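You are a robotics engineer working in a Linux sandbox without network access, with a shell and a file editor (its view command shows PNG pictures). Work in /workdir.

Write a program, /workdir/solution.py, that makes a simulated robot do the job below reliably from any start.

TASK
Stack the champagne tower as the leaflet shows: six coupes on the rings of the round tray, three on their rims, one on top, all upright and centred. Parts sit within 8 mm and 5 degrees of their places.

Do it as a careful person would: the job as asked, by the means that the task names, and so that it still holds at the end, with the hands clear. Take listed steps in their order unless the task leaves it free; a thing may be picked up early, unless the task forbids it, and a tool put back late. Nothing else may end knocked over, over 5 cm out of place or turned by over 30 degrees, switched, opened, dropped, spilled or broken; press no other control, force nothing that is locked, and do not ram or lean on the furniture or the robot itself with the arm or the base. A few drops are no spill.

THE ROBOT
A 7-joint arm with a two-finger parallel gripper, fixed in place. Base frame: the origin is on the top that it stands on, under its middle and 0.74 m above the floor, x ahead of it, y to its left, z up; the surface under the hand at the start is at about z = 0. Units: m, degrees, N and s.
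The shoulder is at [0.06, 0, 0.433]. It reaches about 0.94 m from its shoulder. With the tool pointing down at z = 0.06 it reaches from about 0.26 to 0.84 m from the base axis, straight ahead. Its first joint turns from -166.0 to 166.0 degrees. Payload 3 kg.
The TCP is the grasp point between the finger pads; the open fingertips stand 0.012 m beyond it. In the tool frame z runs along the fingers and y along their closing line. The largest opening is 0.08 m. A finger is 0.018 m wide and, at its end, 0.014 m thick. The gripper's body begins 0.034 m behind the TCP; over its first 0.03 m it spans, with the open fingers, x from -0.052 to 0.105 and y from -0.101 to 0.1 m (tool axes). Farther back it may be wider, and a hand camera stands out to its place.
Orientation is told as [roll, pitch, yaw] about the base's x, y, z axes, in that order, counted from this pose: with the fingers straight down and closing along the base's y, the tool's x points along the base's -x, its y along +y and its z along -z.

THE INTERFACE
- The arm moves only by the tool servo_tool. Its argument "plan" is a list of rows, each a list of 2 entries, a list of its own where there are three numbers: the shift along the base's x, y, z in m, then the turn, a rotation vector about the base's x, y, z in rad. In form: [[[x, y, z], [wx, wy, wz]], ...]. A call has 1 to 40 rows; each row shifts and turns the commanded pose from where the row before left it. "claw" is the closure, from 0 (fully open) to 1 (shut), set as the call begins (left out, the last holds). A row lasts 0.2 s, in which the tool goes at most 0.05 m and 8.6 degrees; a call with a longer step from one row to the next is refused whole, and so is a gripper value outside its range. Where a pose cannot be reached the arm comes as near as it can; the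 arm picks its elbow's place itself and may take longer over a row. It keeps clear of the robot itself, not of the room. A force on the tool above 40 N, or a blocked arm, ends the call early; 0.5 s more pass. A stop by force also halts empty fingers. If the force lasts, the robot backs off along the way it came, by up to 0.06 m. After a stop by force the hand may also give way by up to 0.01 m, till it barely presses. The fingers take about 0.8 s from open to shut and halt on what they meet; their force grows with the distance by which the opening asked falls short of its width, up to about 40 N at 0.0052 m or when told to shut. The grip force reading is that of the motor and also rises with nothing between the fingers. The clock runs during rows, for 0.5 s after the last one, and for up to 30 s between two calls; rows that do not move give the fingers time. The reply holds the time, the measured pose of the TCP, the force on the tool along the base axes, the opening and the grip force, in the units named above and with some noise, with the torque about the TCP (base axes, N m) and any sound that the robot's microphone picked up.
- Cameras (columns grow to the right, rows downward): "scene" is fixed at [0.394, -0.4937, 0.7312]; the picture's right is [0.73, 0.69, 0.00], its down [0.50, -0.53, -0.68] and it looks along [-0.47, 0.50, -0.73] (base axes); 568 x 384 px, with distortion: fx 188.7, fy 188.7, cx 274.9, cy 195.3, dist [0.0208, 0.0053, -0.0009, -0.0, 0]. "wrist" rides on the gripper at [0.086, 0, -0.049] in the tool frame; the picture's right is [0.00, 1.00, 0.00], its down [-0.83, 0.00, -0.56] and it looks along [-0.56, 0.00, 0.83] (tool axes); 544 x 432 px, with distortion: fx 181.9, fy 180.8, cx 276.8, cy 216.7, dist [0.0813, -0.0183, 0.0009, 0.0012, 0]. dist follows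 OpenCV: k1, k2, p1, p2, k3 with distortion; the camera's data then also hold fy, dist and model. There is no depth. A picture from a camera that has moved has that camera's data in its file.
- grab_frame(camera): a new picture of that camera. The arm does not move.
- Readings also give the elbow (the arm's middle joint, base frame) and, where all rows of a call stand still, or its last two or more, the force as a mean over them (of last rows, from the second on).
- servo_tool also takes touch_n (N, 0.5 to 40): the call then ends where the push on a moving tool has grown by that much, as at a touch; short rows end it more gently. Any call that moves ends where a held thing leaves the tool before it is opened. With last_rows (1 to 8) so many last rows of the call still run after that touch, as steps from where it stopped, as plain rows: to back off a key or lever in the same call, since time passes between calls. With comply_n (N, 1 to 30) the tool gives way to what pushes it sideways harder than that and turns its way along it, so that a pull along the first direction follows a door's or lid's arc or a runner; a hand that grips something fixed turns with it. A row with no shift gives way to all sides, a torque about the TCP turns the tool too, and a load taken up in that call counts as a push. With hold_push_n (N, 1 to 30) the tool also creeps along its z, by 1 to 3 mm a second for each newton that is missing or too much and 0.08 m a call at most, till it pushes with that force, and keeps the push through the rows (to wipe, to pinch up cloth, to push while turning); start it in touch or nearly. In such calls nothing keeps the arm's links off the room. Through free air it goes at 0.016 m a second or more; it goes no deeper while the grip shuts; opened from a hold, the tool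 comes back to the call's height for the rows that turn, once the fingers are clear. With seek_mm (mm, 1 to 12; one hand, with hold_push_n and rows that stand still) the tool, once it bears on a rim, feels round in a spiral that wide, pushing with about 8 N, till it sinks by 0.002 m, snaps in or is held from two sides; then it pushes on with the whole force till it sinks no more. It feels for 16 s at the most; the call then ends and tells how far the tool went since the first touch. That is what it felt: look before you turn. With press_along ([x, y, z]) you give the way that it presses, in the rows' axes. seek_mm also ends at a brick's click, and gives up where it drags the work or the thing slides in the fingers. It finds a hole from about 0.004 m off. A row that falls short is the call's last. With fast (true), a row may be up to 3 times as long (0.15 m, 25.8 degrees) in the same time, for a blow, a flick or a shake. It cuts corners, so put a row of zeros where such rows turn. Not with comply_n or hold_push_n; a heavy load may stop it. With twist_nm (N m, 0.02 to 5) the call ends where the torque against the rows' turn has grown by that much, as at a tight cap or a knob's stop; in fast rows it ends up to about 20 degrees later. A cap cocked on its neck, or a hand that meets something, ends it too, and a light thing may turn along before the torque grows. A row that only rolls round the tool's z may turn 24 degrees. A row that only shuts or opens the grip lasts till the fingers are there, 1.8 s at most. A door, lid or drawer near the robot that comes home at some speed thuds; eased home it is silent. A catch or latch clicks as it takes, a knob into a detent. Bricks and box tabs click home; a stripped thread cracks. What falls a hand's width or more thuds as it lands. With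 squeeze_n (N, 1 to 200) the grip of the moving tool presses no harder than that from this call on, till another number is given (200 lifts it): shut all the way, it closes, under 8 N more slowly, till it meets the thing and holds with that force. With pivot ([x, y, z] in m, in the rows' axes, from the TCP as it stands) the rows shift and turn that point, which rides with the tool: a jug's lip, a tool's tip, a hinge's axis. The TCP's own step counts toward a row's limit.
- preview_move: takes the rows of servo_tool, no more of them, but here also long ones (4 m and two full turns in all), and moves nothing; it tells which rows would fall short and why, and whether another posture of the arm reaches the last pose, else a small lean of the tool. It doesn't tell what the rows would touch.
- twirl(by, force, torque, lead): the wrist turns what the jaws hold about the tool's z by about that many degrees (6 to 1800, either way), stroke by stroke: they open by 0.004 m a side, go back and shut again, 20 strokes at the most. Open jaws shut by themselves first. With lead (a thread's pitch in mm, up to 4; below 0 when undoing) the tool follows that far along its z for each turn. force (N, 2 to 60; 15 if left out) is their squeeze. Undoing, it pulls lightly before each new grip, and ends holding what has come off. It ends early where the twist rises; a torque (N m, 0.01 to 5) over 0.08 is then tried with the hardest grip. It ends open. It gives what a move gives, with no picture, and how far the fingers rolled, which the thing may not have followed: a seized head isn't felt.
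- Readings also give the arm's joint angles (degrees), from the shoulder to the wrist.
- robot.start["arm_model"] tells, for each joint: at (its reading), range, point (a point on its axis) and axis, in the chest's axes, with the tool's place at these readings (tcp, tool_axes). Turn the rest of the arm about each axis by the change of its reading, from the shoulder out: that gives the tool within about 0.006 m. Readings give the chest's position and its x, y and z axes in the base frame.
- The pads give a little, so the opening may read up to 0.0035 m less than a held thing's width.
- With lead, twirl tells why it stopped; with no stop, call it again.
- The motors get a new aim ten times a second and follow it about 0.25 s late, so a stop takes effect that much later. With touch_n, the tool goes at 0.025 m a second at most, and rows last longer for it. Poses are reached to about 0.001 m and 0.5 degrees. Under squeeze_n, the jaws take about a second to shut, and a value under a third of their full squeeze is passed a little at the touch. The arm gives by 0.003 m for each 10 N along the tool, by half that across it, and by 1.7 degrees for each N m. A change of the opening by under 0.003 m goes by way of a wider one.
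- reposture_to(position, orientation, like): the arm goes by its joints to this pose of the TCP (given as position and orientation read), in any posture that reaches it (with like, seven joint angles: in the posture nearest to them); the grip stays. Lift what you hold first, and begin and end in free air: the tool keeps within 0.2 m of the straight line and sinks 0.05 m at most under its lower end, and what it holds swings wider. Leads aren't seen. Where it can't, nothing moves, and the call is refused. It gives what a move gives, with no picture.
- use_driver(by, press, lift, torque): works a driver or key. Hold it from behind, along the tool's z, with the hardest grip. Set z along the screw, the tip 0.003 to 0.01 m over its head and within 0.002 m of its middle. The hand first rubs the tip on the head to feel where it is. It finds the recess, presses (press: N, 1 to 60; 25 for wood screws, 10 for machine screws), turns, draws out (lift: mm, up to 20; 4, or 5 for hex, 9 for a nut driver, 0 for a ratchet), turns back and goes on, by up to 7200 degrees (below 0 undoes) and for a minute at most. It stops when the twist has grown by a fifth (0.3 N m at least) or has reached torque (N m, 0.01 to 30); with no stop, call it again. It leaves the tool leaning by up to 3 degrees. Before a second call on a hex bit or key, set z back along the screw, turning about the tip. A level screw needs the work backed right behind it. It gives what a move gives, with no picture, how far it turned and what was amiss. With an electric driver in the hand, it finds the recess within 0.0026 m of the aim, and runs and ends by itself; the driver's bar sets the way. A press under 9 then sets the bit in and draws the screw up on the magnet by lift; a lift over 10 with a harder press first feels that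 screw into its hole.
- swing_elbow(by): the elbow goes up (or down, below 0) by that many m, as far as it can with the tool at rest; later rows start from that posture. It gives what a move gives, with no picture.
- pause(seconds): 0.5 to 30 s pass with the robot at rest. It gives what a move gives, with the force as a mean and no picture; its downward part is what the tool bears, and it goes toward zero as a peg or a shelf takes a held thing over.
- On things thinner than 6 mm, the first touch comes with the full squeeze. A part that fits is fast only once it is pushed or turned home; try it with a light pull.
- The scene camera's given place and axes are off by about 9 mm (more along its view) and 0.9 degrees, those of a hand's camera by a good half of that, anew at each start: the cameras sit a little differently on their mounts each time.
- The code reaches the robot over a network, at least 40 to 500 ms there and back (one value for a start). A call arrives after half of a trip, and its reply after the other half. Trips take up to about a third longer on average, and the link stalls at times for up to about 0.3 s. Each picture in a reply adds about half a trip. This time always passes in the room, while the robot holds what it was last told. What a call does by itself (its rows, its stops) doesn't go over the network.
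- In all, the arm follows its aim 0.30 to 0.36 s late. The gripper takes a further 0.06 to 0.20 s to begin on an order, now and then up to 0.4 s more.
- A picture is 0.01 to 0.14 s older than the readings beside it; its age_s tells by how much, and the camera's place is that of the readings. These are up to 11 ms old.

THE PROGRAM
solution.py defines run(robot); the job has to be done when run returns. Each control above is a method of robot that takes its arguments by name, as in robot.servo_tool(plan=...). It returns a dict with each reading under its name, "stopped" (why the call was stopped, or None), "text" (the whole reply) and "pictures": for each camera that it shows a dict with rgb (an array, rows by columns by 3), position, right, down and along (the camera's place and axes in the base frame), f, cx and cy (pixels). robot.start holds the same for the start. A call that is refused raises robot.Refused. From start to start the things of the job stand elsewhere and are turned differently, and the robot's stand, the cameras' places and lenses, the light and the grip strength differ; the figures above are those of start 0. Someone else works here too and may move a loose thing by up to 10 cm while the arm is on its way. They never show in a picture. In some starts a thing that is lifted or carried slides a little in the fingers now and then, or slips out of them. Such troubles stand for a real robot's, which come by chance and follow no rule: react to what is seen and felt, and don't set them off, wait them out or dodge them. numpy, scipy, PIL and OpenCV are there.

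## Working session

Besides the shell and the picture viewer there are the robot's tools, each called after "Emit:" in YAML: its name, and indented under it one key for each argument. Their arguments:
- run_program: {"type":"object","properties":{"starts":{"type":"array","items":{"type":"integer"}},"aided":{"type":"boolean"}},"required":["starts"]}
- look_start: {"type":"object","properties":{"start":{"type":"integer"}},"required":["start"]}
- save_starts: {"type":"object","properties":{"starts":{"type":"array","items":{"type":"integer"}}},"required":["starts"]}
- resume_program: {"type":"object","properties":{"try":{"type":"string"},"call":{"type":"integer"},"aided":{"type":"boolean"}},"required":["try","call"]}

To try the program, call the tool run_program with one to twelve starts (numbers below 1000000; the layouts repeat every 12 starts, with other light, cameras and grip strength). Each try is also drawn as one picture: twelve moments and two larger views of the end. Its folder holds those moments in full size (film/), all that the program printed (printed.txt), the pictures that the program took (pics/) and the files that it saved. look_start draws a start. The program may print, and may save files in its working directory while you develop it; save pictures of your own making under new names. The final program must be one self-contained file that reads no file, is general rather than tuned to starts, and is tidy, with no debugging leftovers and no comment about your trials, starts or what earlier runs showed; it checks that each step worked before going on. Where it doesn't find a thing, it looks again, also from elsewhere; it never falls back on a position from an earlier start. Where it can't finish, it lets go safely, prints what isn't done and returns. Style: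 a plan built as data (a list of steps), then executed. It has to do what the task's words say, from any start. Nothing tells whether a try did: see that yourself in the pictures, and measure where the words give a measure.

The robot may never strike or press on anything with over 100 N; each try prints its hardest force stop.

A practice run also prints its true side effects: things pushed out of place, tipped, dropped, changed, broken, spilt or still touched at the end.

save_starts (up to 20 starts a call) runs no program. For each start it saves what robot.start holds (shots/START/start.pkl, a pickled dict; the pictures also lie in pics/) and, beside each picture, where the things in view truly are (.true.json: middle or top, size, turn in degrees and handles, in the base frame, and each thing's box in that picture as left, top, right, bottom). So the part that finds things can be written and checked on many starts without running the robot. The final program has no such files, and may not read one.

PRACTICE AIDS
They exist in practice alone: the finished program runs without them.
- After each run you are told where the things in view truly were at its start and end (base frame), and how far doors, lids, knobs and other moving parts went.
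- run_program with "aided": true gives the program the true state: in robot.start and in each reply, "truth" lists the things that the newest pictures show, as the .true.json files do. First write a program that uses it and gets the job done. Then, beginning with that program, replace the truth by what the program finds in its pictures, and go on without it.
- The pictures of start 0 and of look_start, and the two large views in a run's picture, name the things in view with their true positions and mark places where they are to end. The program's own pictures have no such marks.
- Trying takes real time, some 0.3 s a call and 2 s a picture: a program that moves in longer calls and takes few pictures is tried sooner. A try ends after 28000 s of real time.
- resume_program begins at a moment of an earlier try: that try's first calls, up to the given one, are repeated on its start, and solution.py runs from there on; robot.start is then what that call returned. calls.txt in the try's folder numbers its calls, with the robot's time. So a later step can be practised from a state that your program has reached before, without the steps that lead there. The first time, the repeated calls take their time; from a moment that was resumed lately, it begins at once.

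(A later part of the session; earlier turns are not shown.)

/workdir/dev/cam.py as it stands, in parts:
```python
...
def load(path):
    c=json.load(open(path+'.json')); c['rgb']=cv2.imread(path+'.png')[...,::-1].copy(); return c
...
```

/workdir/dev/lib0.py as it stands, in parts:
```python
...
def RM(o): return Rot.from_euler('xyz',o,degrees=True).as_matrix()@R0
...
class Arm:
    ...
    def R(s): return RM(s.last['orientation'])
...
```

View /workdir/dev/a.png

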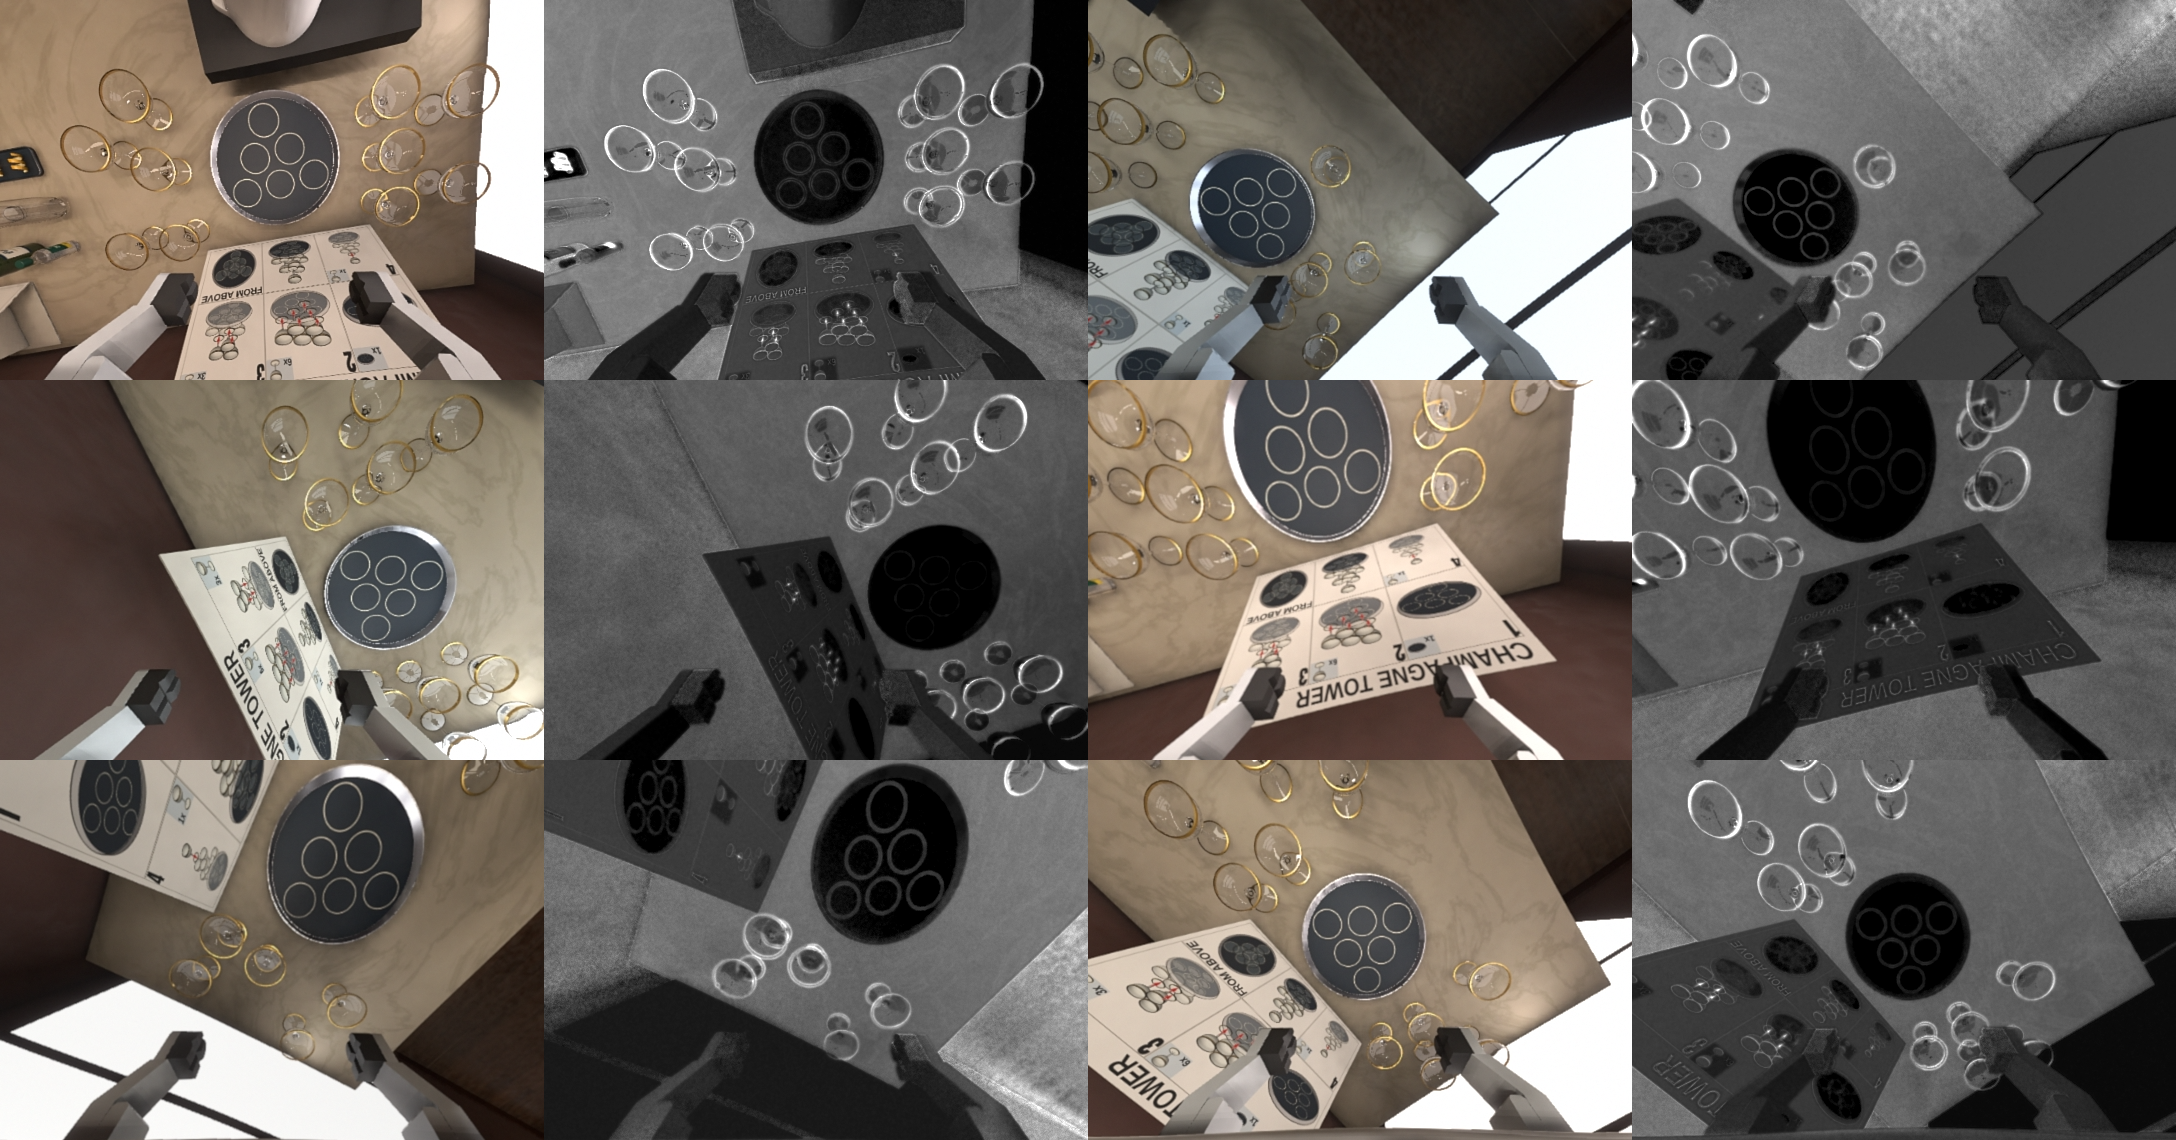

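```bash
cd /workdir/dev; cat > p1.py <<'E'
"""Stacks a champagne tower: six coupes on the tray's rings, three on their rims, one on top.

A coupe is as wide as the open jaws, so it is pinched by the wall of its bowl. The hand camera
finds the tray by its rings and the coupes by their gold rim and gold foot. It also measures how a
coupe hangs in the fingers before it is set down, and where it stands afterwards.
"""
import copy
from collections import namedtuple

import cv2
import numpy as np
from scipy import ndimage
from scipy.optimize import least_squares
from scipy.spatial import cKDTree
from scipy.spatial.transform import Rotation

UP = np.array([0.0, 0.0, 1.0])

# The coupe and the tray (m, degrees). A coupe's place is the middle of its foot's underside.
COUPE_HEIGHT = 0.090
COUPE_RADIUS = 0.041
WALL_RADIUS = 0.039
WALL_SLANT = 10.0
RIM_BAND = (0.0878, 0.039)          # height and radius of the gold band at the rim
FOOT_BAND = (0.002, 0.031)          # the same at the foot
TRAY_RADIUS = 0.148
TRAY_EDGE = 0.016
TRAY_FLOOR = 0.004
RING_RADIUS = 0.035
RING_PITCH = 0.087


def unit(vector):
    return vector / np.linalg.norm(vector, axis=-1, keepdims=True)


def heading(degrees):
    """The level unit vector at this bearing."""
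    angle = np.radians(degrees)
    return np.stack([np.cos(angle), np.sin(angle), np.zeros_like(angle)], axis=-1)


def bearing(vector):
    return np.degrees(np.arctan2(vector[..., 1], vector[..., 0]))


def wrap(degrees):
    return (degrees + 180.0) % 360.0 - 180.0


def turn(vector):
    """The matrix of a rotation vector (rad)."""
    return Rotation.from_rotvec(vector).as_matrix()


def apart(a, b):
    """The distance between two places, seen from above."""
    return np.linalg.norm((np.asarray(a) - np.asarray(b))[..., :2], axis=-1)


def tower_places(tray):
    """The places of the three tiers, for a tray given as x, y and the bearing of a corner ring."""
    middle = np.array([tray[0], tray[1], TRAY_FLOOR])
    corners = heading(tray[2] + np.array([0.0, 120.0, 240.0])) * RING_PITCH / np.sqrt(3)
    return [middle + np.vstack([2 * corners, -corners]),
            middle + corners + COUPE_HEIGHT * UP,
            middle + [2 * COUPE_HEIGHT * UP]]

E
cat > p2.py <<'E'

# ---------------------------------------------------------------------------------------- seeing

Ring = namedtuple("Ring", "paint centre axis radius")
CONTRAST = {"gold": 0.10, "light": 0.25}     # what a painted line surely has over its ground


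class View:
    """A picture with its camera, as maps of goldenness and of lightness."""

    def __init__(self, picture):
        rgb = np.asarray(picture["rgb"], np.float32) + 12
        self.maps = {"gold": np.log(rgb[..., :2].mean(axis=2) / rgb[..., 2]),
                     "light": np.log(rgb.mean(axis=2))}
        axes = np.stack([picture["right"], picture["down"], picture["along"]], axis=1)
        self.axes = Rotation.from_matrix(axes).as_matrix()
        self.position = np.array(picture["position"], float)
        self.focal = np.array([picture["f"], picture.get("fy", picture["f"])])
        self.middle = np.array([picture["cx"], picture["cy"]])
        self.dist = [float(k) for k in picture.get("dist", np.zeros(5))]

    def mounted(self, error):
        """The same view with the camera shifted (mm) and turned (degrees) in its own axes."""
        view = copy.copy(self)
        view.position = self.position + self.axes @ error[:3] / 1000
        view.axes = self.axes @ turn(np.radians(error[3:]))
        return view

    def project(self, points):
        """Pixels of points; what lies behind or far beside the lens lands outside the picture."""
        local = (points - self.position) @ self.axes
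        depth = np.maximum(local[..., 2], np.hypot(local[..., 0], local[..., 1]) / 2 + 1e-6)
        x, y = local[..., 0] / depth, local[..., 1] / depth
        k1, k2, p1, p2, k3 = self.dist
        r2 = x * x + y * y
        gain = 1 + r2 * (k1 + r2 * (k2 + r2 * k3))
        bent = np.stack([x * gain + 2 * p1 * x * y + p2 * (r2 + 2 * x * x),
                         y * gain + 2 * p2 * x * y + p1 * (r2 + 2 * y * y)], axis=-1)
        return np.where(local[..., 2:] > 0, bent * self.focal + self.middle, -100.0)

    def sample(self, paint, pixels):
        """A map's values at a table of pixels, NaN outside the picture."""
        return cv2.remap(self.maps[paint], pixels.astype(np.float32), None, cv2.INTER_LINEAR,
                         borderMode=cv2.BORDER_CONSTANT, borderValue=np.nan)

    def pixel_size(self, point):
        """How many metres a pixel spans at this point."""
        return np.linalg.norm(point - self.position) / self.focal[0]


class Grid:
    """A square of points seen from above."""

    def __init__(self, centre, half, step):
        self.step = step
        ticks = np.arange(-half, half, step)
        self.flat = np.stack(np.meshgrid(centre[0] + ticks, centre[1] + ticks, [0.0],
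                                         indexing="ij"), axis=-1)[:, :, 0]

    def at(self, height):
        return self.flat + height * UP

    def shifted(self, values, offset):
        """For each point, the value that lies this far from it."""
        shift = np.float32([[1, 0, -offset[1] / self.step], [0, 1, -offset[0] / self.step]])
        return cv2.warpAffine(values, shift, values.shape[::-1])

    def ring_votes(self, view, paint, height, radius, side):
        """For each point, the share of a level ring round it that shows as a painted line."""
        level = view.sample(paint, view.project(self.at(height)))
        votes = np.zeros_like(level)
        ways = heading(np.arange(0.0, 360.0, 15.0))
        for way in ways:
            ground = np.maximum(self.shifted(level, -side * way), self.shifted(level, side * way))
            line = np.nan_to_num(np.clip((level - ground) / CONTRAST[paint], 0, 1))
            votes += self.shifted(line, radius * way)
        return votes / len(ways)

    def peaks(self, votes, least, spacing):
        """The points with the most votes, best first."""
        votes, found = votes.copy(), []
        while votes.max() >= least:
            found.append(self.flat[np.unravel_index(votes.argmax(), votes.shape)])
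            votes[apart(self.flat, found[-1]) < spacing] = 0
        return found


def ring_points(ring, count=60):
    across = unit(np.cross(ring.axis, [1.0, 0.01, 0.02]))
    plane = np.stack([across, np.cross(ring.axis, across)])
    return ring.centre + ring.radius * heading(np.arange(count) * 360.0 / count)[:, :2] @ plane


def trace(view, ring, reach):
    """Looks across a ring, up to reach (mm) off, for the rising and falling edge of its line.

    Gives the pixels found, the normals that turn a pixel offset into mm, and which ones count.
    """
    points = ring_points(ring)
    pixels = view.project(points)
    along = np.roll(pixels, -1, axis=0) - np.roll(pixels, 1, axis=0) + 1e-9
    normal = unit(along[:, ::-1] * [1, -1])
    slopes = [((view.project(points + nudge) - pixels) * normal).sum(axis=1)
              for nudge in np.eye(3) / 1000]
    scale = np.clip(np.linalg.norm(slopes, axis=0), 0.6, 8.0)[:, None]
    fine, margin = 4, 28
    half = int(reach * fine)
    offsets = np.arange(-half - margin, half + margin + 1) / fine
    profile = view.sample(ring.paint, pixels[:, None] + offsets[:, None] * (scale * normal)[:, None])
    inside = np.isfinite(profile).all(axis=1)
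    rise = 2.5 * fine * ndimage.gaussian_filter1d(np.nan_to_num(profile), 0.6 * fine, order=1)
    centres = np.arange(margin, margin + 2 * half + 1)
    strength = np.max([np.maximum(rise[:, centres - k], 0) * np.maximum(-rise[:, centres + k], 0)
                       for k in range(4, 14)], axis=0) ** 0.5
    best = (strength * (1 - 0.4 * (offsets[centres] / reach) ** 2)).argmax(axis=1)
    clear = strength[np.arange(len(best)), best] > 0.6 * CONTRAST[ring.paint]
    return pixels + offsets[centres[best], None] * scale * normal, normal / scale, inside & clear


def fit_rings(model, guess, leeway, reaches):
    """Adjusts the numbers in guess till the (view, ring) pairs of model lie on their lines.

    Gives the numbers, and for each pair the share of the ring that agrees with them.
    """
    guess = np.array(guess, float)
    steps = np.zeros(len(guess))

    def misses(steps, traces):
        return [((view.project(ring_points(ring)) - found) * normal).sum(axis=1)[clear]
                for (view, ring), (found, normal, clear) in zip(model(guess + steps * leeway), traces)]

    for reach in reaches:
        traces = [trace(view, ring, reach) for view, ring in model(guess + steps * leeway)]
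        steps = least_squares(lambda s: np.concatenate(misses(s, traces) + [s]), steps,
                              loss="cauchy", f_scale=reach / 5, max_nfev=12).x
    shares = [np.sum(np.abs(miss) < 1.2) / len(clear)
              for miss, (_, _, clear) in zip(misses(steps, traces), traces)]
    return guess + steps * leeway, np.array(shares)


def tray_rings(tray):
    return [Ring("light", place, UP, RING_RADIUS) for place in tower_places(tray)[0]]


def coupe_rings(foot, axis=UP):
    return [Ring("gold", foot + height * axis, axis, radius) for height, radius in (RIM_BAND, FOOT_BAND)]


def spot_tray(view, centre, half):
    """Searches one view for the pattern of six rings. Gives the tray and how well it shows."""
    grid = Grid(centre, half, 0.003)
    side = np.clip(2.2 * view.pixel_size(np.append(centre[:2], 0.0)), 0.006, 0.011)
    votes = grid.ring_votes(view, "light", TRAY_FLOOR, RING_RADIUS, side)
    votes = np.maximum(cv2.dilate(votes, np.ones((3, 3))) - cv2.blur(votes, (11, 11)), 0)
    best = (None, 0.0)
    for angle in np.arange(0.0, 120.0, 3.0):
        total = np.mean([grid.shifted(votes, place) for place in tower_places([0, 0, angle])[0]], axis=0)
        if total.max() > best[1]:
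            x, y, _ = grid.flat[np.unravel_index(total.argmax(), total.shape)]
            best = (np.array([x, y, angle]), total.max())
    return best


def calibrate(views, tray):
    """Finds the tray and the error of the hand camera's mount from views of the tray's rings."""
    def model(numbers):
        rings = tray_rings(numbers[:3])
        return [(view, ring) for view in (v.mounted(numbers[3:]) for v in views) for ring in rings]

    leeway = np.array([0.02, 0.02, 5, 6, 6, 6, 1, 1, 1])
    numbers, shares = fit_rings(model, np.append(tray, np.zeros(6)), leeway, (9, 6, 3, 2))
    return numbers[:3], numbers[3:], shares.reshape(len(views), -1).mean(axis=1)


def measure_coupe(views, foot, reaches=(5, 3, 2)):
    """Refines the place of an upright coupe. Gives it, and the shares of rim and foot per view."""
    def model(xy):
        return [(view, ring) for view in views for ring in coupe_rings(np.append(xy, foot[2]))]

    xy, shares = fit_rings(model, foot[:2], 0.01, reaches)
    return np.append(xy, foot[2]), shares.reshape(-1, 2)


def coupe_votes(views, grid, height):
    """For each point, how well an upright coupe shows there in its two best views."""
    votes = [0.65 * grid.ring_votes(view, "gold", height + RIM_BAND[0], RIM_BAND[1], 0.006)
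             + 0.35 * grid.ring_votes(view, "gold", height + FOOT_BAND[0], FOOT_BAND[1], 0.006)
             for view in views]
    return np.sort(votes, axis=0)[-2:].mean(axis=0)

E
cat > t1.py <<'E'
exec(open('p1.py').read()+open('p2.py').read())
import pickle,time,sys
def loadrun(s):
    d=f'../runs/006_start{s}/'
    st=pickle.load(open(d+'start.pkl','rb')); S=[pickle.load(open(d+f'snap{i:02d}.pkl','rb')) for i in range(1,7)]
    tr={}
    for r,l in S:
        for t in r['truth']: tr[tuple(t['centre'])]=t
    return st,[View(r['pictures']['wrist']) for r,l in S],list(tr.values())
STARTS=[12,13,15,16,18,19,20,22,23]
np.set_printoptions(precision=4,suppress=True,linewidth=170)
if __name__=='__main__':
  for s in STARTS:
    st,V,tr=loadrun(s); T=[t for t in tr if 'tray' in t['name']][0]
    t0=time.time()
    tray,sc=spot_tray(View(st['pictures']['scene']),np.array([0.3,0]),0.75); t1=time.time()
    tray2,sc2=spot_tray(V[0],tray,0.2)
    tray3,m,sh=calibrate(V,tray2); t2=time.time()
    print(s,T['centre'],(T['yaw']-90)%120,tray,round(sc,2),tray2,round(sc2,2),tray3,np.round(m,2),np.round(sh,2),round(t1-t0,1),round(t2-t1,1))
    def model(n):
        mid=np.array([n[0],n[1],TRAY_FLOOR+n[9]/1000]);c=heading(n[2]+np.array([0,120,240.]))*n[10]/1000/np.sqrt(3)
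        return [(v,Ring('light',p,UP,n[11]/1000)) for v in (w.mounted(n[3:9]) for w in V) for p in mid+np.vstack([2*c,-c])]
    n,sh=fit_rings(model,np.r_[tray3,m,0,87,35],np.array([.02,.02,5,6,6,6,1,1,1,.01,5,5]),(3,2,2))
    print('    free',np.round(n[3:],2),sh.mean())
E
python3 t1.py
```

```text
12 [0.299, -0.039, 0.008] 66.0 [ 0.276 -0.033 66.   ] 0.7 [ 0.295 -0.041 66.   ] 0.58 [ 0.2982 -0.0389 65.5207] [ 2.47  9.62  1.99  0.65 -0.06  0.41] [0.64 0.53 0.6  0.53 0.58 0.63] 0.2 1.3
    free [ 3.05  4.55  2.63  0.07 -0.1   0.43  0.   84.08 33.62] 0.9837962962962963
13 [0.476, -0.311, 0.008] 90.0 [ 0.48  -0.327 90.   ] 0.64 [ 0.478 -0.314 90.   ] 0.48 [ 0.4756 -0.311  89.9808] [ 3.61 11.38 -7.39  1.43 -0.39 -0.06] [0.69 0.61 0.83 0.81 0.63 0.57] 0.2 1.3
    free [ 4.19  1.44 -6.26  0.28 -0.5  -0.05  0.   84.14 33.64] 0.9935185185185185
15 [0.547, 0.103, 0.008] 13.0 [ 0.537  0.099 15.   ] 0.61 [ 0.547  0.103 12.   ] 0.64 [ 0.5458  0.1038 13.4397] [ 3.37  6.5   5.68  0.97 -0.1  -0.28] [0.69 0.62 0.71 0.72 0.64 0.58] 0.2 1.3
    free [ 3.57  0.32  7.21  0.25 -0.2  -0.28  0.   84.14 33.62] 0.9847222222222223
16 [0.552, 0.108, 0.008] 13.0 [ 0.576  0.144 12.   ] 0.51 [ 0.556  0.097 12.   ] 0.61 [ 0.5504  0.1083 12.8179] [10.78  5.25  3.8   0.86 -0.04 -0.5 ] [0.66 0.57 0.73 0.72 0.66 0.51] 0.2 1.3
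    free [10.91 -2.53  5.   -0.06 -0.13 -0.5   0.   84.07 33.61] 0.9874999999999999
18 [0.458, -0.308, 0.008] 92.0 [ 0.453 -0.3   93.   ] 0.6 [ 0.454 -0.314 93.   ] 0.55 [ 0.4568 -0.3068 91.788 ] [ 2.46  4.59 -0.39  0.63  0.59  0.5 ] [0.69 0.59 0.8  0.76 0.69 0.64] 0.2 1.3
    free [ 3.25 -3.14  0.9  -0.28  0.45  0.48  0.   84.11 33.61] 0.9879629629629628
19 [0.288, -0.043, 0.008] 56.0 [ 0.297 -0.051 57.   ] 0.55 [ 0.292 -0.038 57.   ] 0.4 [ 0.2876 -0.0421 56.4132] [-2.23  7.44 -8.81  0.74 -0.48 -0.13] [0.64 0.58 0.61 0.68 0.62 0.63] 0.2 1.3
    free [-3.16 -0.46 -9.31 -0.23 -0.4  -0.07  0.   84.1  33.62] 0.9925925925925926
20 [0.534, 0.117, 0.008] 21.0 [ 0.534  0.102 21.   ] 0.65 [ 0.535  0.118 21.   ] 0.48 [ 0.5326  0.1168 20.7613] [ 1.31  8.5  -6.57  1.08 -0.25 -0.53] [0.69 0.63 0.7  0.68 0.68 0.65] 0.2 1.2
    free [ 1.89  2.85 -5.18  0.41 -0.39 -0.55  0.   84.11 33.61] 0.9874999999999999
22 [0.454, -0.308, 0.008] 87.0 [ 0.447 -0.291 87.   ] 0.63 [ 0.451 -0.308 87.   ] 0.43 [ 0.4547 -0.306  86.6374] [-0.55 11.48 -7.96  0.93  0.66  0.15] [0.69 0.63 0.68 0.69 0.67 0.61] 0.2 1.2
    free [-0.28  5.44 -6.49  0.24  0.57  0.14  0.   84.17 33.62] 0.988425925925926
23 [0.307, -0.057, 0.008] 59.0 [ 0.309 -0.045 60.   ] 0.66 [ 0.31  -0.059 60.   ] 0.54 [ 0.3063 -0.0563 59.0282] [-3.08  9.58  1.08  1.37  0.3   0.4 ] [0.61 0.47 0.66 0.47 0.64 0.63] 0.2 1.2
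    free [-1.51  4.55  1.93  0.78  0.18  0.4   0.   84.1  33.64] 0.9898148148148148
```

```bash
cd /workdir/dev; sed -i 's/^RING_RADIUS.*/RING_RADIUS = 0.0336/; s/^RING_PITCH.*/RING_PITCH = 0.084/' p1.py; cat > t2.py <<'E'
from t1 import *
for s in STARTS:
    st,V,tr=loadrun(s); T=[t for t in tr if 'tray' in t['name']][0]
    tray,sc=spot_tray(View(st['pictures']['scene']),np.array([0.3,0]),0.75)
    tray2,sc2=spot_tray(V[0],tray,0.2)
    tray3,m,sh=calibrate(V,tray2)
    print(s,np.round((tray3[:2]-T['centre'][:2])*1000,1),round(sc,2),round(sc2,2),np.round(m,2),np.round(sh,2))
    V=[v.mounted(m) for v in V]; pickle.dump((V,tray3,tr),open(f'v{s}.pkl','wb'))
    t0=time.time()
    g=Grid(tray3,0.6,0.002); votes=coupe_votes(V,g,0.0); P=g.peaks(votes,0.25,0.05)[:13]; t1=time.time()
    G=np.array([t['centre'] for t in tr if 'coupe' in t['name']])
    out=[];F=[]
    for p in P:
        f,sh=measure_coupe(V,p); i=apart(G,f).argmin()
        out.append('%.2f/%.2f:%s'%(votes[apart(g.flat,p)<1e-4][0],np.sort(sh@[.65,.35])[-2:].mean(),'%.1f,%.1f'%tuple((f-G[i])[:2]*1000) if apart(G[i],f)<0.02 else 'X'))
        if apart(G[i],f)<0.02: F.append(f)
    print('   ',' '.join(out),round(t1-t0,1),round(time.time()-t1,1))
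    def model(n): return [(v,r) for v in V for f in F for r in (Ring('gold',f+n[0]*UP/1000,UP,n[1]/1000),Ring('gold',f+n[2]*UP/1000,UP,n[3]/1000))]
    print('    ',fit_rings(model,[87.8,39,2,31],5,(2,2))[0])
E
python3 t2.py
```

```text
12 [-0.2  0. ] 0.67 0.7 [ 3.    4.36  2.61  0.04 -0.09  0.43] [1.   1.   0.98 0.93 1.   1.  ]
    0.82/0.91:-0.2,-0.1 0.81/0.81:-0.1,0.5 0.81/0.87:-0.5,1.3 0.81/0.87:0.3,0.7 0.79/0.92:0.2,0.2 0.79/0.90:0.1,0.6 0.72/0.85:-0.5,0.2 0.70/0.88:-0.0,0.3 0.66/0.76:-0.6,0.2 0.60/0.80:-0.6,0.5 1.5 0.9
     [87.5673 39.3729  1.6937 30.2324]
13 [ 0.1 -1.2] 0.67 0.71 [ 4.19  1.17 -6.18  0.25 -0.51 -0.06] [1.   1.   1.   0.96 1.   1.  ]
    0.86/0.91:0.2,-1.5 0.83/0.87:-0.3,-1.3 0.78/0.89:-0.2,-1.0 0.74/0.84:0.5,-1.4 0.73/0.84:0.5,-0.7 0.73/0.83:-0.3,-0.9 0.73/0.86:0.2,-0.8 0.67/0.80:1.2,-0.9 0.62/0.84:0.7,-0.9 0.57/0.61:0.6,-0.9 0.26/0.27:X 1.6 1.0
     [87.5018 39.2307  1.2436 30.0696]
15 [-0.1  0.3] 0.65 0.69 [ 3.57  0.16  7.25  0.23 -0.2  -0.28] [1.   1.   1.   0.91 1.   1.  ]
    0.85/0.96:0.3,0.3 0.80/0.88:0.1,0.5 0.77/0.84:0.2,0.6 0.75/0.85:-0.0,0.7 0.75/0.88:0.9,0.4 0.72/0.91:1.3,1.0 0.72/0.83:0.8,0.7 0.67/0.83:0.0,0.0 0.64/0.76:0.9,0.5 0.56/0.61:-0.1,0.4 0.27/0.27:X 0.25/0.23:X 1.5 1.2
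     [87.4437 39.2284  1.56   30.1196]
16 [-0.3 -0.2] 0.51 0.68 [10.93 -2.64  5.04 -0.08 -0.13 -0.5 ] [1.   1.   1.   0.92 1.   1.  ]
    0.85/0.94:-0.2,0.7 0.84/0.93:0.5,0.4 0.83/0.91:-0.1,-0.3 0.76/0.85:0.5,0.2 0.75/0.88:0.4,0.7 0.72/0.87:-0.3,-0.2 0.69/0.86:-0.2,0.6 0.65/0.71:0.7,0.8 0.62/0.77:0.0,-1.2 0.45/0.56:-0.1,-0.4 0.26/0.28:X 1.4 1.0
     [87.4925 39.1921  1.4139 30.0688]
18 [-0.6 -0.1] 0.72 0.67 [ 3.27 -3.37  0.93 -0.31  0.44  0.48] [1.   1.   1.   0.93 1.   1.  ]
    0.80/0.90:0.0,-0.7 0.74/0.83:-0.0,-0.2 0.72/0.76:0.0,-0.7 0.71/0.82:0.2,0.0 0.71/0.84:-0.2,0.1 0.68/0.81:-0.4,-0.6 0.64/0.82:1.0,-0.3 0.58/0.63:-0.8,-0.3 0.55/0.61:0.0,-0.2 0.47/0.61:-1.4,-0.1 1.4 0.8
     [87.5382 39.2142  1.2288 30.0453]
19 [0.5 0.3] 0.68 0.66 [-3.22 -0.72 -9.33 -0.27 -0.39 -0.06] [1.   1.   1.   0.96 1.   1.  ]
    0.85/0.88:0.2,0.7 0.84/0.92:0.8,0.4 0.80/0.88:0.7,-0.0 0.80/0.88:0.2,0.5 0.77/0.88:1.4,0.1 0.76/0.88:1.1,1.2 0.74/0.94:0.7,0.2 0.74/0.91:1.0,-0.2 0.68/0.74:1.3,0.1 0.66/0.80:1.0,-0.5 0.26/0.33:X 0.26/0.32:X 0.25/0.23:X 1.4 1.2
     [87.5674 39.1641  1.5865 30.2264]
20 [-0.4 -0.6] 0.69 0.7 [ 1.91  2.7  -5.13  0.4  -0.39 -0.55] [1.   1.   1.   0.92 1.   1.  ]
    0.81/0.88:-0.6,-0.3 0.78/0.90:-1.3,-0.8 0.75/0.83:-0.5,-0.7 0.75/0.85:-0.8,0.3 0.74/0.88:-0.8,-0.8 0.73/0.85:-0.7,0.1 0.69/0.87:0.0,-0.2 0.60/0.78:0.3,0.3 0.58/0.68:-0.4,0.1 0.53/0.70:-1.1,-0.4 1.4 0.8
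     [87.4962 39.2082  1.3366 30.0698]
22 [0.9 0.8] 0.68 0.67 [-0.28  5.19 -6.4   0.21  0.57  0.14] [1.   1.   1.   0.93 1.   1.  ]
    0.84/0.87:0.6,0.3 0.84/0.90:1.2,0.2 0.76/0.76:0.6,-0.2 0.76/0.88:1.4,0.3 0.76/0.89:0.6,0.2 0.69/0.85:1.9,0.3 0.66/0.83:1.1,0.3 0.59/0.80:1.3,0.3 0.56/0.64:0.4,0.5 0.55/0.83:2.1,0.6 1.4 0.9
     [87.3488 39.3105  1.0822 30.0569]
23 [0.2 0.6] 0.69 0.7 [-1.51  4.31  1.92  0.75  0.18  0.4 ] [1.   1.   1.   0.94 1.   1.  ]
    0.86/0.94:0.5,-0.3 0.81/0.89:0.8,0.4 0.81/0.91:0.4,0.1 0.81/0.77:0.5,0.4 0.80/0.95:0.3,-0.4 0.79/0.86:1.0,-0.6 0.78/0.89:0.6,-0.6 0.73/0.79:0.7,0.9 0.66/0.74:0.5,0.3 0.64/0.89:-0.1,-0.7 1.4 1.0
     [87.6028 39.3996  1.1775 30.5034]
```

```bash
cd /workdir/dev; sed -i 's/^RIM_BAND = (0.0878, 0.039) /RIM_BAND = (0.0875, 0.0392)/; s/^FOOT_BAND = (0.002, 0.031)  /FOOT_BAND = (0.0014, 0.0301)/' p1.py; cat > p2b.py <<'E'

def tall_things(views, centre):
    """Points on whatever stands taller than a coupe: where three views show the same pattern."""
    grid = Grid(centre, 0.64, 0.004)
    window = (7, 7)
    heights = np.arange(0.0, 0.29, 0.01)
    likeness = []
    for height in heights:
        patches = []
        for view in views:
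            level = view.sample("light", view.project(grid.at(height)))
            seen = cv2.erode(np.isfinite(level).astype(np.float32), np.ones(window))
            level = np.nan_to_num(level)
            level -= cv2.blur(level, window)
            patches.append(seen * level / np.sqrt(cv2.blur(level * level, window) + 0.0006))
        pairs = [cv2.blur(a * b, window) for i, a in enumerate(patches) for b in patches[:i]]
        likeness.append(np.sort(pairs, axis=0)[-3])
    points = np.vstack([grid.at(height)[alike > 0.72] for height, alike in zip(heights, likeness)
                        if height > COUPE_HEIGHT + 0.025])
    company = cKDTree(points).query_ball_point(points, 0.025, return_length=True)
    return points[company >= 12]

E
cat > t3.py <<'E'
from t1 import *
import t1,__main__
exec(open('p2b.py').read())
L=[]
for s in STARTS:
    V,tray,tr=pickle.load(open(f'v{s}.pkl','rb'))
    t0=time.time();P=tall_things(V,tray);print(s,len(P),time.time()-t0)
    im=np.full((520,520,3),255,np.uint8); Q=lambda x,y:(int(260-(y-tray[1])*400),int(260-(x-tray[0])*400))
    for p in P[np.argsort(P[:,2])]:
        c=cv2.applyColorMap(np.uint8([[(p[2]-.1)/.2*255]]),cv2.COLORMAP_JET)[0,0]; cv2.circle(im,Q(*p[:2]),1,c.tolist(),-1)
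    for th in tr:
        x,y,z=th['centre']
        if 'leaf' in th['name']:
            b=cv2.boxPoints(((0,0),(th['size'][0],th['size'][1]),th['yaw']))+[x,y]
            cv2.polylines(im,[np.array([Q(*q) for q in b])],True,(0,0,0),1)
        else: cv2.circle(im,Q(x,y),int(th['size'][0]/2*400),(0,0,0),1)
    cv2.drawMarker(im,Q(.06,0),(0,0,0));L.append(im)
cv2.imwrite('a.png',np.vstack([np.hstack(L[i:i+3]) for i in (0,3,6)]))
E
python3 t3.py
```

```text
12 1772 1.622908115386963
13 530 1.575303316116333
15 291 1.4394574165344238
16 419 1.4603309631347656
18 491 1.533064365386963
19 1839 1.467421054840088
20 261 1.5272901058197021
22 361 1.5098304748535156
23 582 1.4431781768798828
```

View /workdir/dev/a.png

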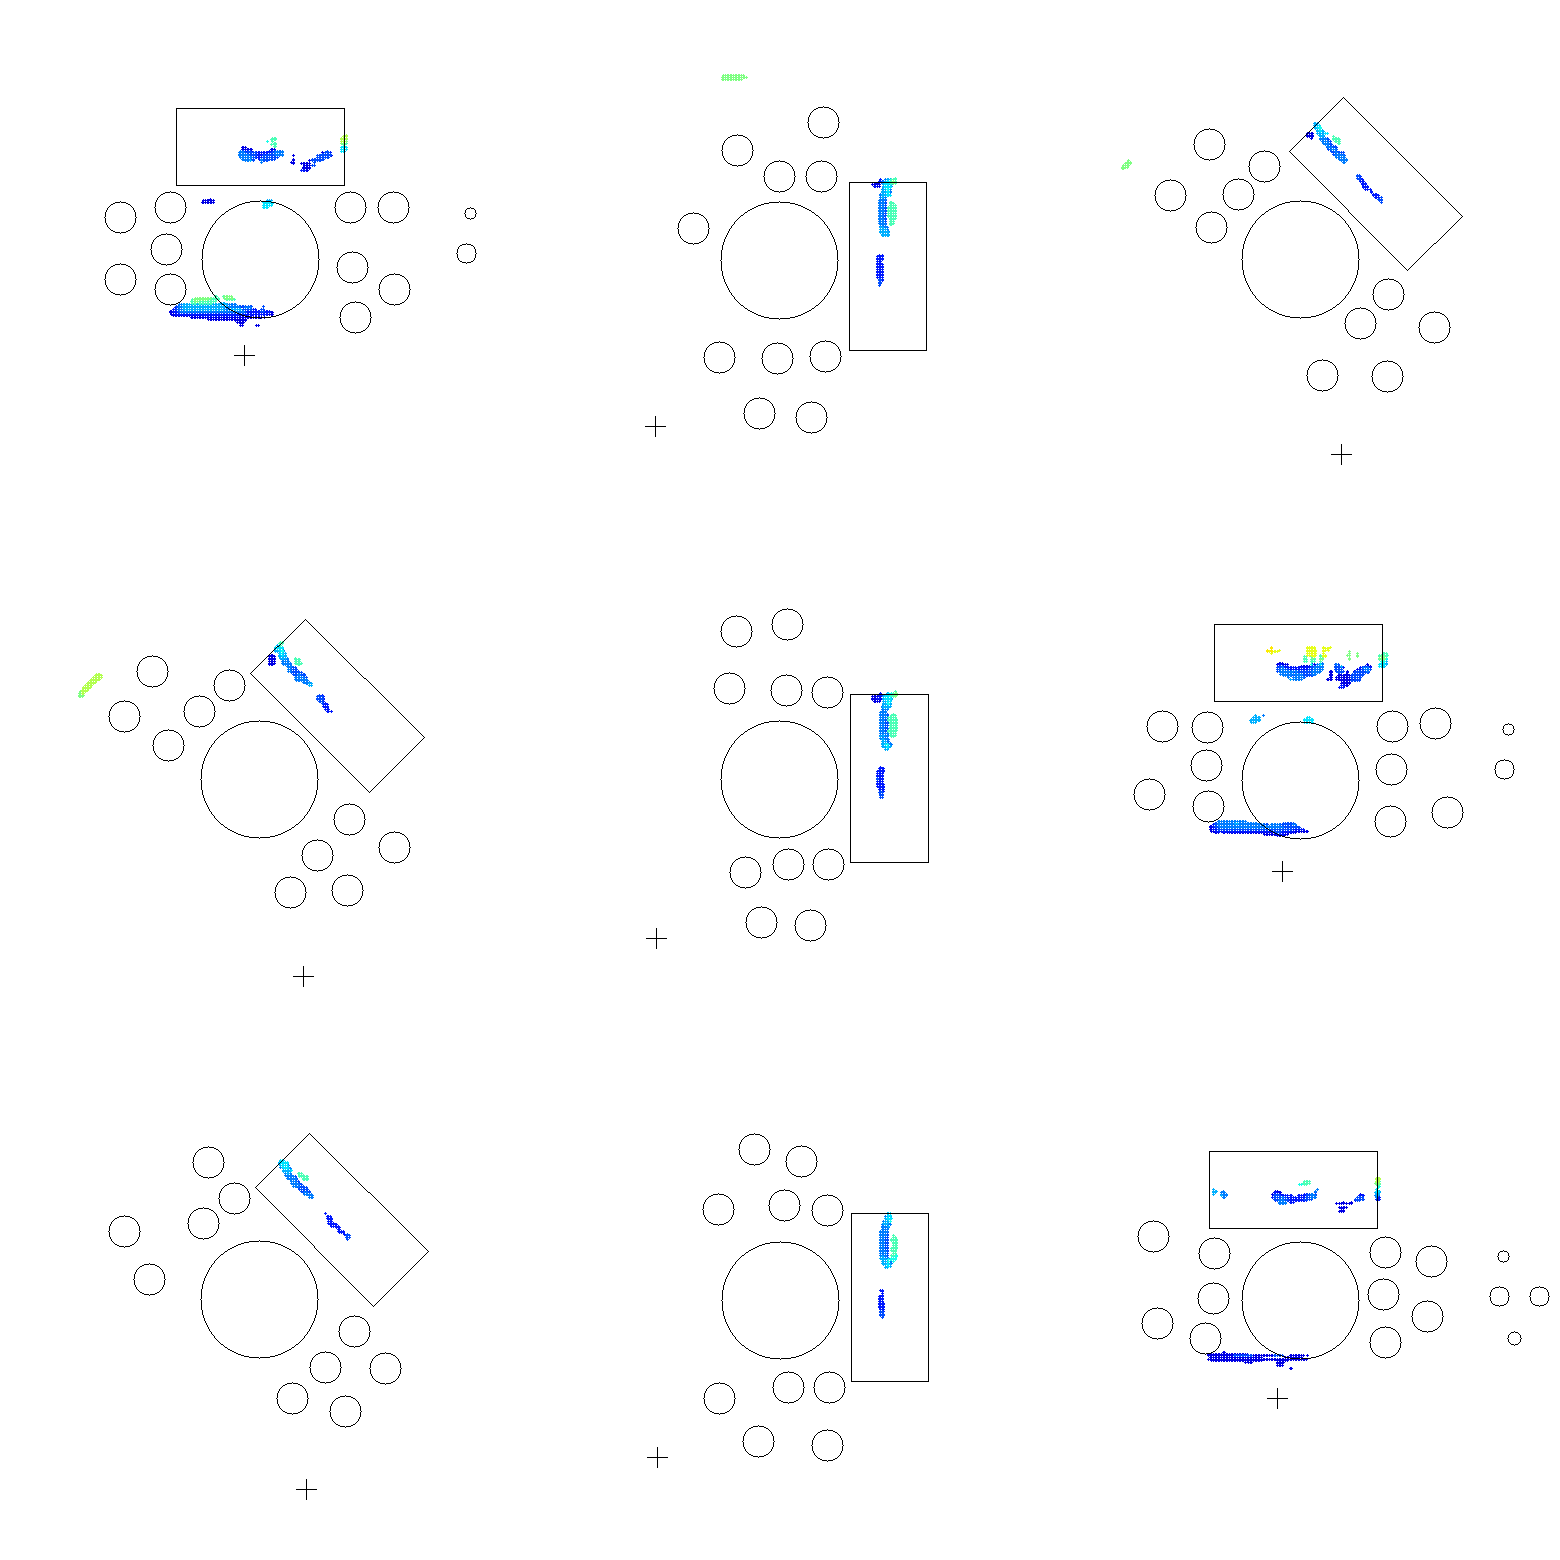

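```bash
cd /workdir/dev; cat >> p1.py <<'E'
E
python3 - <<'E'
s=open('p1.py').read()
s=s.replace("RING_PITCH = 0.084\n","""RING_PITCH = 0.084

# The leaflet is an easel: its width, its height, its depth, and how far its top lies back.
LEAFLET_WIDTH, LEAFLET_HEIGHT, LEAFLET_DEPTH, LEAFLET_SETBACK = 0.42, 0.265, 0.195, 0.134
""")
open('p1.py','w').write(s)
E
cat > p2b.py <<'E'

def spot_leaflet(views, tray):
    """Searches round the tray for a leaning sheet on which the views show the same print.

    Gives the middle of its lower edge and the level direction into it, or None.
    """
    step = 0.012
    gaps = np.arange(0.15, 0.36, 0.008)
    sides = np.arange(-0.36, 0.36, step)
    rises = np.arange(0.05, 1.0, 0.045)
    soft = [copy.copy(view) for view in views]
    for view in soft:
        view.maps = {"light": cv2.GaussianBlur(view.maps["light"], (0, 0), 2.0)}

    def best_at(angle):
        into, along = heading(angle), heading(angle + 90.0)
        edges = np.append(tray[:2], 0.0) + gaps[:, None, None] * into + sides[:, None] * along
        face = edges[:, :, None] + rises[:, None] * (LEAFLET_SETBACK * into + LEAFLET_HEIGHT * UP)
        prints = []
        for view in soft:
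            level = view.sample("light", view.project(face.reshape(-1, len(rises), 3)))
            level = np.nan_to_num(level - cv2.blur(np.nan_to_num(level), (5, 5)))
            prints.append(np.tanh(level / 0.1).reshape(face.shape[:3]))
        alike = (np.sum(prints, axis=0) ** 2 - np.sum(np.square(prints), axis=0)).mean(axis=2)
        alike = ndimage.uniform_filter1d(alike, int(LEAFLET_WIDTH / step), mode="constant")
        index = np.unravel_index(alike.argmax(), alike.shape)
        return alike[index], angle, edges[index]

    coarse = sorted((best_at(angle) for angle in np.arange(0.0, 360.0, 5.0)), key=lambda b: b[0])
    score, angle, edge = max((best_at(coarse[-1][1] + change) for change in np.arange(-4.0, 5.0)),
                             key=lambda b: b[0])
    print(score, [round(c[0],2) for c in coarse[::-6]])
    return (edge, heading(angle)) if score > 2 * coarse[len(coarse) // 2][0] else None

E
cat > t3.py <<'E'
from t1 import *
exec(open('p2b.py').read())
for s in STARTS:
    V,tray,tr=pickle.load(open(f'v{s}.pkl','rb'))
    t0=time.time();r=spot_leaflet(V,tray)
    T=[t for t in tr if 'leaf' in t['name']][0]; into=heading(T['yaw']+90.); e=np.array(T['centre'])-into*0.0965
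    print(s,r and (round((r[0]-e)@into,3),round((r[0]-e)@heading(T['yaw']+0.),3),round(wrap(bearing(r[1])-T['yaw']-90),1)),time.time()-t0)
E
python3 t3.py | sed 's/np.float[0-9]*//g'
```

```text
9.811041 [(9.81), (4.79), (3.82), (3.15), (2.69), (2.36), (2.25), (1.99), (1.82), (1.75), (1.7), (1.64)]
12 ((0.003), (-0.001), (0.0)) 1.5541355609893799
7.1499114 [(7.11), (4.01), (2.88), (2.03), (1.6), (1.53), (1.42), (1.32), (1.14), (0.91), (0.76), (0.67)]
13 ((0.009), (-0.01), (-2.0)) 1.4091482162475586
7.2466702 [(7.25), (3.29), (2.54), (1.96), (1.69), (1.51), (1.42), (1.39), (1.16), (0.79), (0.67), (0.59)]
15 ((0.002), (0.001), (0.0)) 1.0235865116119385
7.3197627 [(7.3), (3.42), (2.67), (1.91), (1.66), (1.56), (1.47), (1.4), (1.14), (0.82), (0.73), (0.67)]
16 ((0.002), (-0.003), (-1.0)) 1.393845796585083
7.6184845 [(7.62), (3.91), (2.95), (2.32), (1.9), (1.6), (1.49), (1.34), (1.04), (0.75), (0.73), (0.65)]
18 ((0.005), (0.003), (0.0)) 1.020326852798462
9.879605 [(9.5), (5.59), (4.11), (3.51), (2.72), (2.22), (2.05), (2.0), (1.96), (1.87), (1.76), (1.62)]
19 ((0.001), (0.011), (1.0)) 1.398963212966919
6.350037 [(6.35), (3.07), (2.38), (1.76), (1.53), (1.41), (1.27), (1.18), (1.03), (0.9), (0.77), (0.64)]
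20 ((0.0), (0.009), (0.0)) 1.0245740413665771
6.9382286 [(6.8), (3.73), (2.69), (2.04), (1.61), (1.48), (1.29), (1.13), (0.99), (0.88), (0.78), (0.7)]
22 ((0.004), (0.002), (1.0)) 1.381807565689087
9.412402 [(9.33), (4.92), (3.84), (3.2), (2.73), (2.38), (2.23), (2.06), (1.87), (1.77), (1.69), (1.57)]
23 ((0.003), (0.001), (1.0)) 1.0129525661468506
```

```bash
cd /workdir; sed -i '/print(score, /d' dev/p2b.py
cat dev/lib0.py - > solution.py <<'E'
def run(robot):
    a=Arm(robot); aim=a.p.copy(); A=a.R.copy()
    Z=[[0,0,0],[0,0,0]]
    f=open('log.txt','w')
    def rep(tag): print(tag,a.last['clock'],np.round((a.p-aim)*1000,1),np.round(np.degrees(Rot.from_matrix(a.R@A.T).as_rotvec()),2),file=f)
    def mv(p,R,step=0.04,still=1):
        nonlocal aim,A
        d=np.array(p)-aim; w=Rot.from_matrix(R@A.T).as_rotvec()
        n=int(max(1,np.ceil(np.linalg.norm(d)/step),np.ceil(np.degrees(np.linalg.norm(w))/7)))
        a.last=robot.servo_tool(plan=[[list(d/n),list(w/n)]]*n+[Z]*still); aim=np.array(p,float);A=R; rep('move')
    for p,o in [([0.6,0.12,0.38],[0,22,12]),([0.54,0.38,0.3],[0,25,4]),([0.4,0.1,0.25],[10,15,60]),([0.6,0.2,0.22],[10,0,-20])]:
        mv(p,RM(o))
        for i in range(2): a.last=robot.servo_tool(plan=[Z]*3); rep(' still')
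        mv(np.array(p)-[0,0,0.04],RM(o),0.01)
        mv(np.array(p)-[0,0,0.05],RM(o),0.003)
        mv(np.array(p)-[0.001,0,0.05],RM(o),0.003)
        mv(np.array(p)-[0.001,0.001,0.05],RM(o),0.003)
        mv(np.array(p)-[0.001,0.001,0.06],RM(o),0.002)
    f.close()
E
```

```text
(no output)
```

Emit:
run_program:
  starts: [16]
  aided: true

```text
start 16: the program ran to its end; ended at 52 s after 32 calls; force stops 0; side effects: none; picture: runs/007_start16/film.png
truly, at the start (base frame, m): tower tray middle [0.552, 0.108, 0.008], turned -137.0 degrees; champagne coupe middle [0.637, 0.337, 0.045], turned -138.0 degrees; champagne coupe middle [0.723, 0.26, 0.045], turned -131.0 degrees; champagne coupe middle [0.787, 0.185, 0.045], turned -134.0 degrees; champagne coupe middle [0.71, 0.447, 0.045], turned -145.0 degrees; champagne coupe middle [0.823, 0.376, 0.045], turned -132.0 degrees; champagne coupe middle [0.27, 0.031, 0.045], turned -134.0 degrees; champagne coupe middle [0.364, -0.036, 0.045], turned -132.0 degrees; champagne coupe middle [0.453, -0.116, 0.045], turned -152.0 degrees; champagne coupe middle [0.275, -0.112, 0.045], turned -123.0 degrees; champagne coupe middle [0.383, -0.228, 0.045], turned -114.0 degrees
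truly, at the end (base frame, m): tower tray middle [0.552, 0.108, 0.008], turned -137.0 degrees; champagne coupe middle [0.637, 0.337, 0.045], turned -138.0 degrees; champagne coupe middle [0.723, 0.26, 0.045], turned -131.0 degrees; champagne coupe middle [0.787, 0.185, 0.045], turned -134.0 degrees; champagne coupe middle [0.71, 0.447, 0.045], turned -145.0 degrees; champagne coupe middle [0.823, 0.376, 0.045], turned -132.0 degrees; champagne coupe middle [0.27, 0.031, 0.045], turned -134.0 degrees; champagne coupe middle [0.364, -0.036, 0.045], turned -132.0 degrees; champagne coupe middle [0.453, -0.116, 0.045], turned -152.0 degrees; champagne coupe middle [0.275, -0.112, 0.045], turned -123.0 degrees; champagne coupe middle [0.383, -0.228, 0.045], turned -114.0 degrees; leaflet middle [0.737, -0.086, 0.133], turned -135.0 degrees
```

```bash
cd /workdir; cat runs/007*/log.txt
```

```text
move 2.7 [0.7 1.7 1.3] [-0.04  0.2  -0.2 ]
 still 4.0 [0.5 2.1 1.5] [-0.13  0.18 -0.16]
 still 5.3 [0.5 2.1 1.5] [-0.13  0.18 -0.16]
move 7.0 [-1.   0.3  1.4] [-0.13  0.18 -0.06]
move 8.6 [-0.7  0.5  1. ] [-0.13  0.18 -0.06]
move 9.7 [0.3 0.5 1. ] [-0.13  0.18 -0.06]
move 10.8 [1.1 0.6 1.1] [-0.13  0.18 -0.06]
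move 12.9 [ 0.6  0.2 -0.4] [-0.13  0.18 -0.06]
move 15.2 [ 0.6  1.6 -1.3] [-0.08 -0.11 -0.16]
 still 16.5 [ 0.6  1.7 -1.5] [ 0.01 -0.1  -0.2 ]
 still 17.8 [ 0.6  1.7 -1.5] [ 0.01 -0.1  -0.2 ]
move 19.5 [ 0.3  1.7 -1.2] [ 0.01 -0.1  -0.2 ]
move 21.2 [0.8 0.9 0.1] [ 0.01 -0.1  -0.2 ]
move 22.3 [1.3 0.1 0.2] [ 0.01 -0.1  -0.2 ]
move 23.4 [0.6 0.6 0.1] [ 0.01 -0.1  -0.2 ]
move 25.5 [-0.7  1.   0.2] [ 0.01 -0.1  -0.2 ]
move 27.9 [-1.5  3.7 -0.6] [0.05 0.08 0.07]
 still 29.2 [-1.5  3.6 -0.6] [ 0.05  0.08 -0.03]
 still 30.5 [-1.5  3.6 -0.6] [ 0.05  0.08 -0.03]
move 32.4 [-0.8  2.   0.1] [ 0.05  0.08 -0.03]
move 34.1 [-0.3  1.1  0.5] [ 0.05  0.08 -0.03]
move 35.2 [-0.3  0.4 -0.6] [ 0.05  0.08 -0.03]
move 36.3 [-0.2  0.  -0.8] [ 0.05  0.08 -0.03]
move 38.4 [ 0.  -0.3 -0.4] [ 0.05  0.08 -0.03]
move 41.7 [ 0.7  0.6 -1.2] [-0.06  0.13  0.1 ]
 still 43.0 [ 0.7  0.5 -1.2] [-0.06  0.13  0.1 ]
 still 44.3 [ 0.7  0.5 -1.2] [-0.06  0.13  0.1 ]
move 46.2 [-1.  -0.1 -1.3] [-0.06  0.13  0.1 ]
move 47.9 [-0.5 -0.1 -1.2] [-0.06  0.13  0.1 ]
move 49.0 [-0.8 -0.2 -1.2] [-0.06  0.13  0.1 ]
move 50.1 [-0.7  0.7 -0.3] [-0.06  0.13  0.1 ]
move 52.0 [-1.   1.4  0.2] [-0.06  0.13  0.1 ]
```

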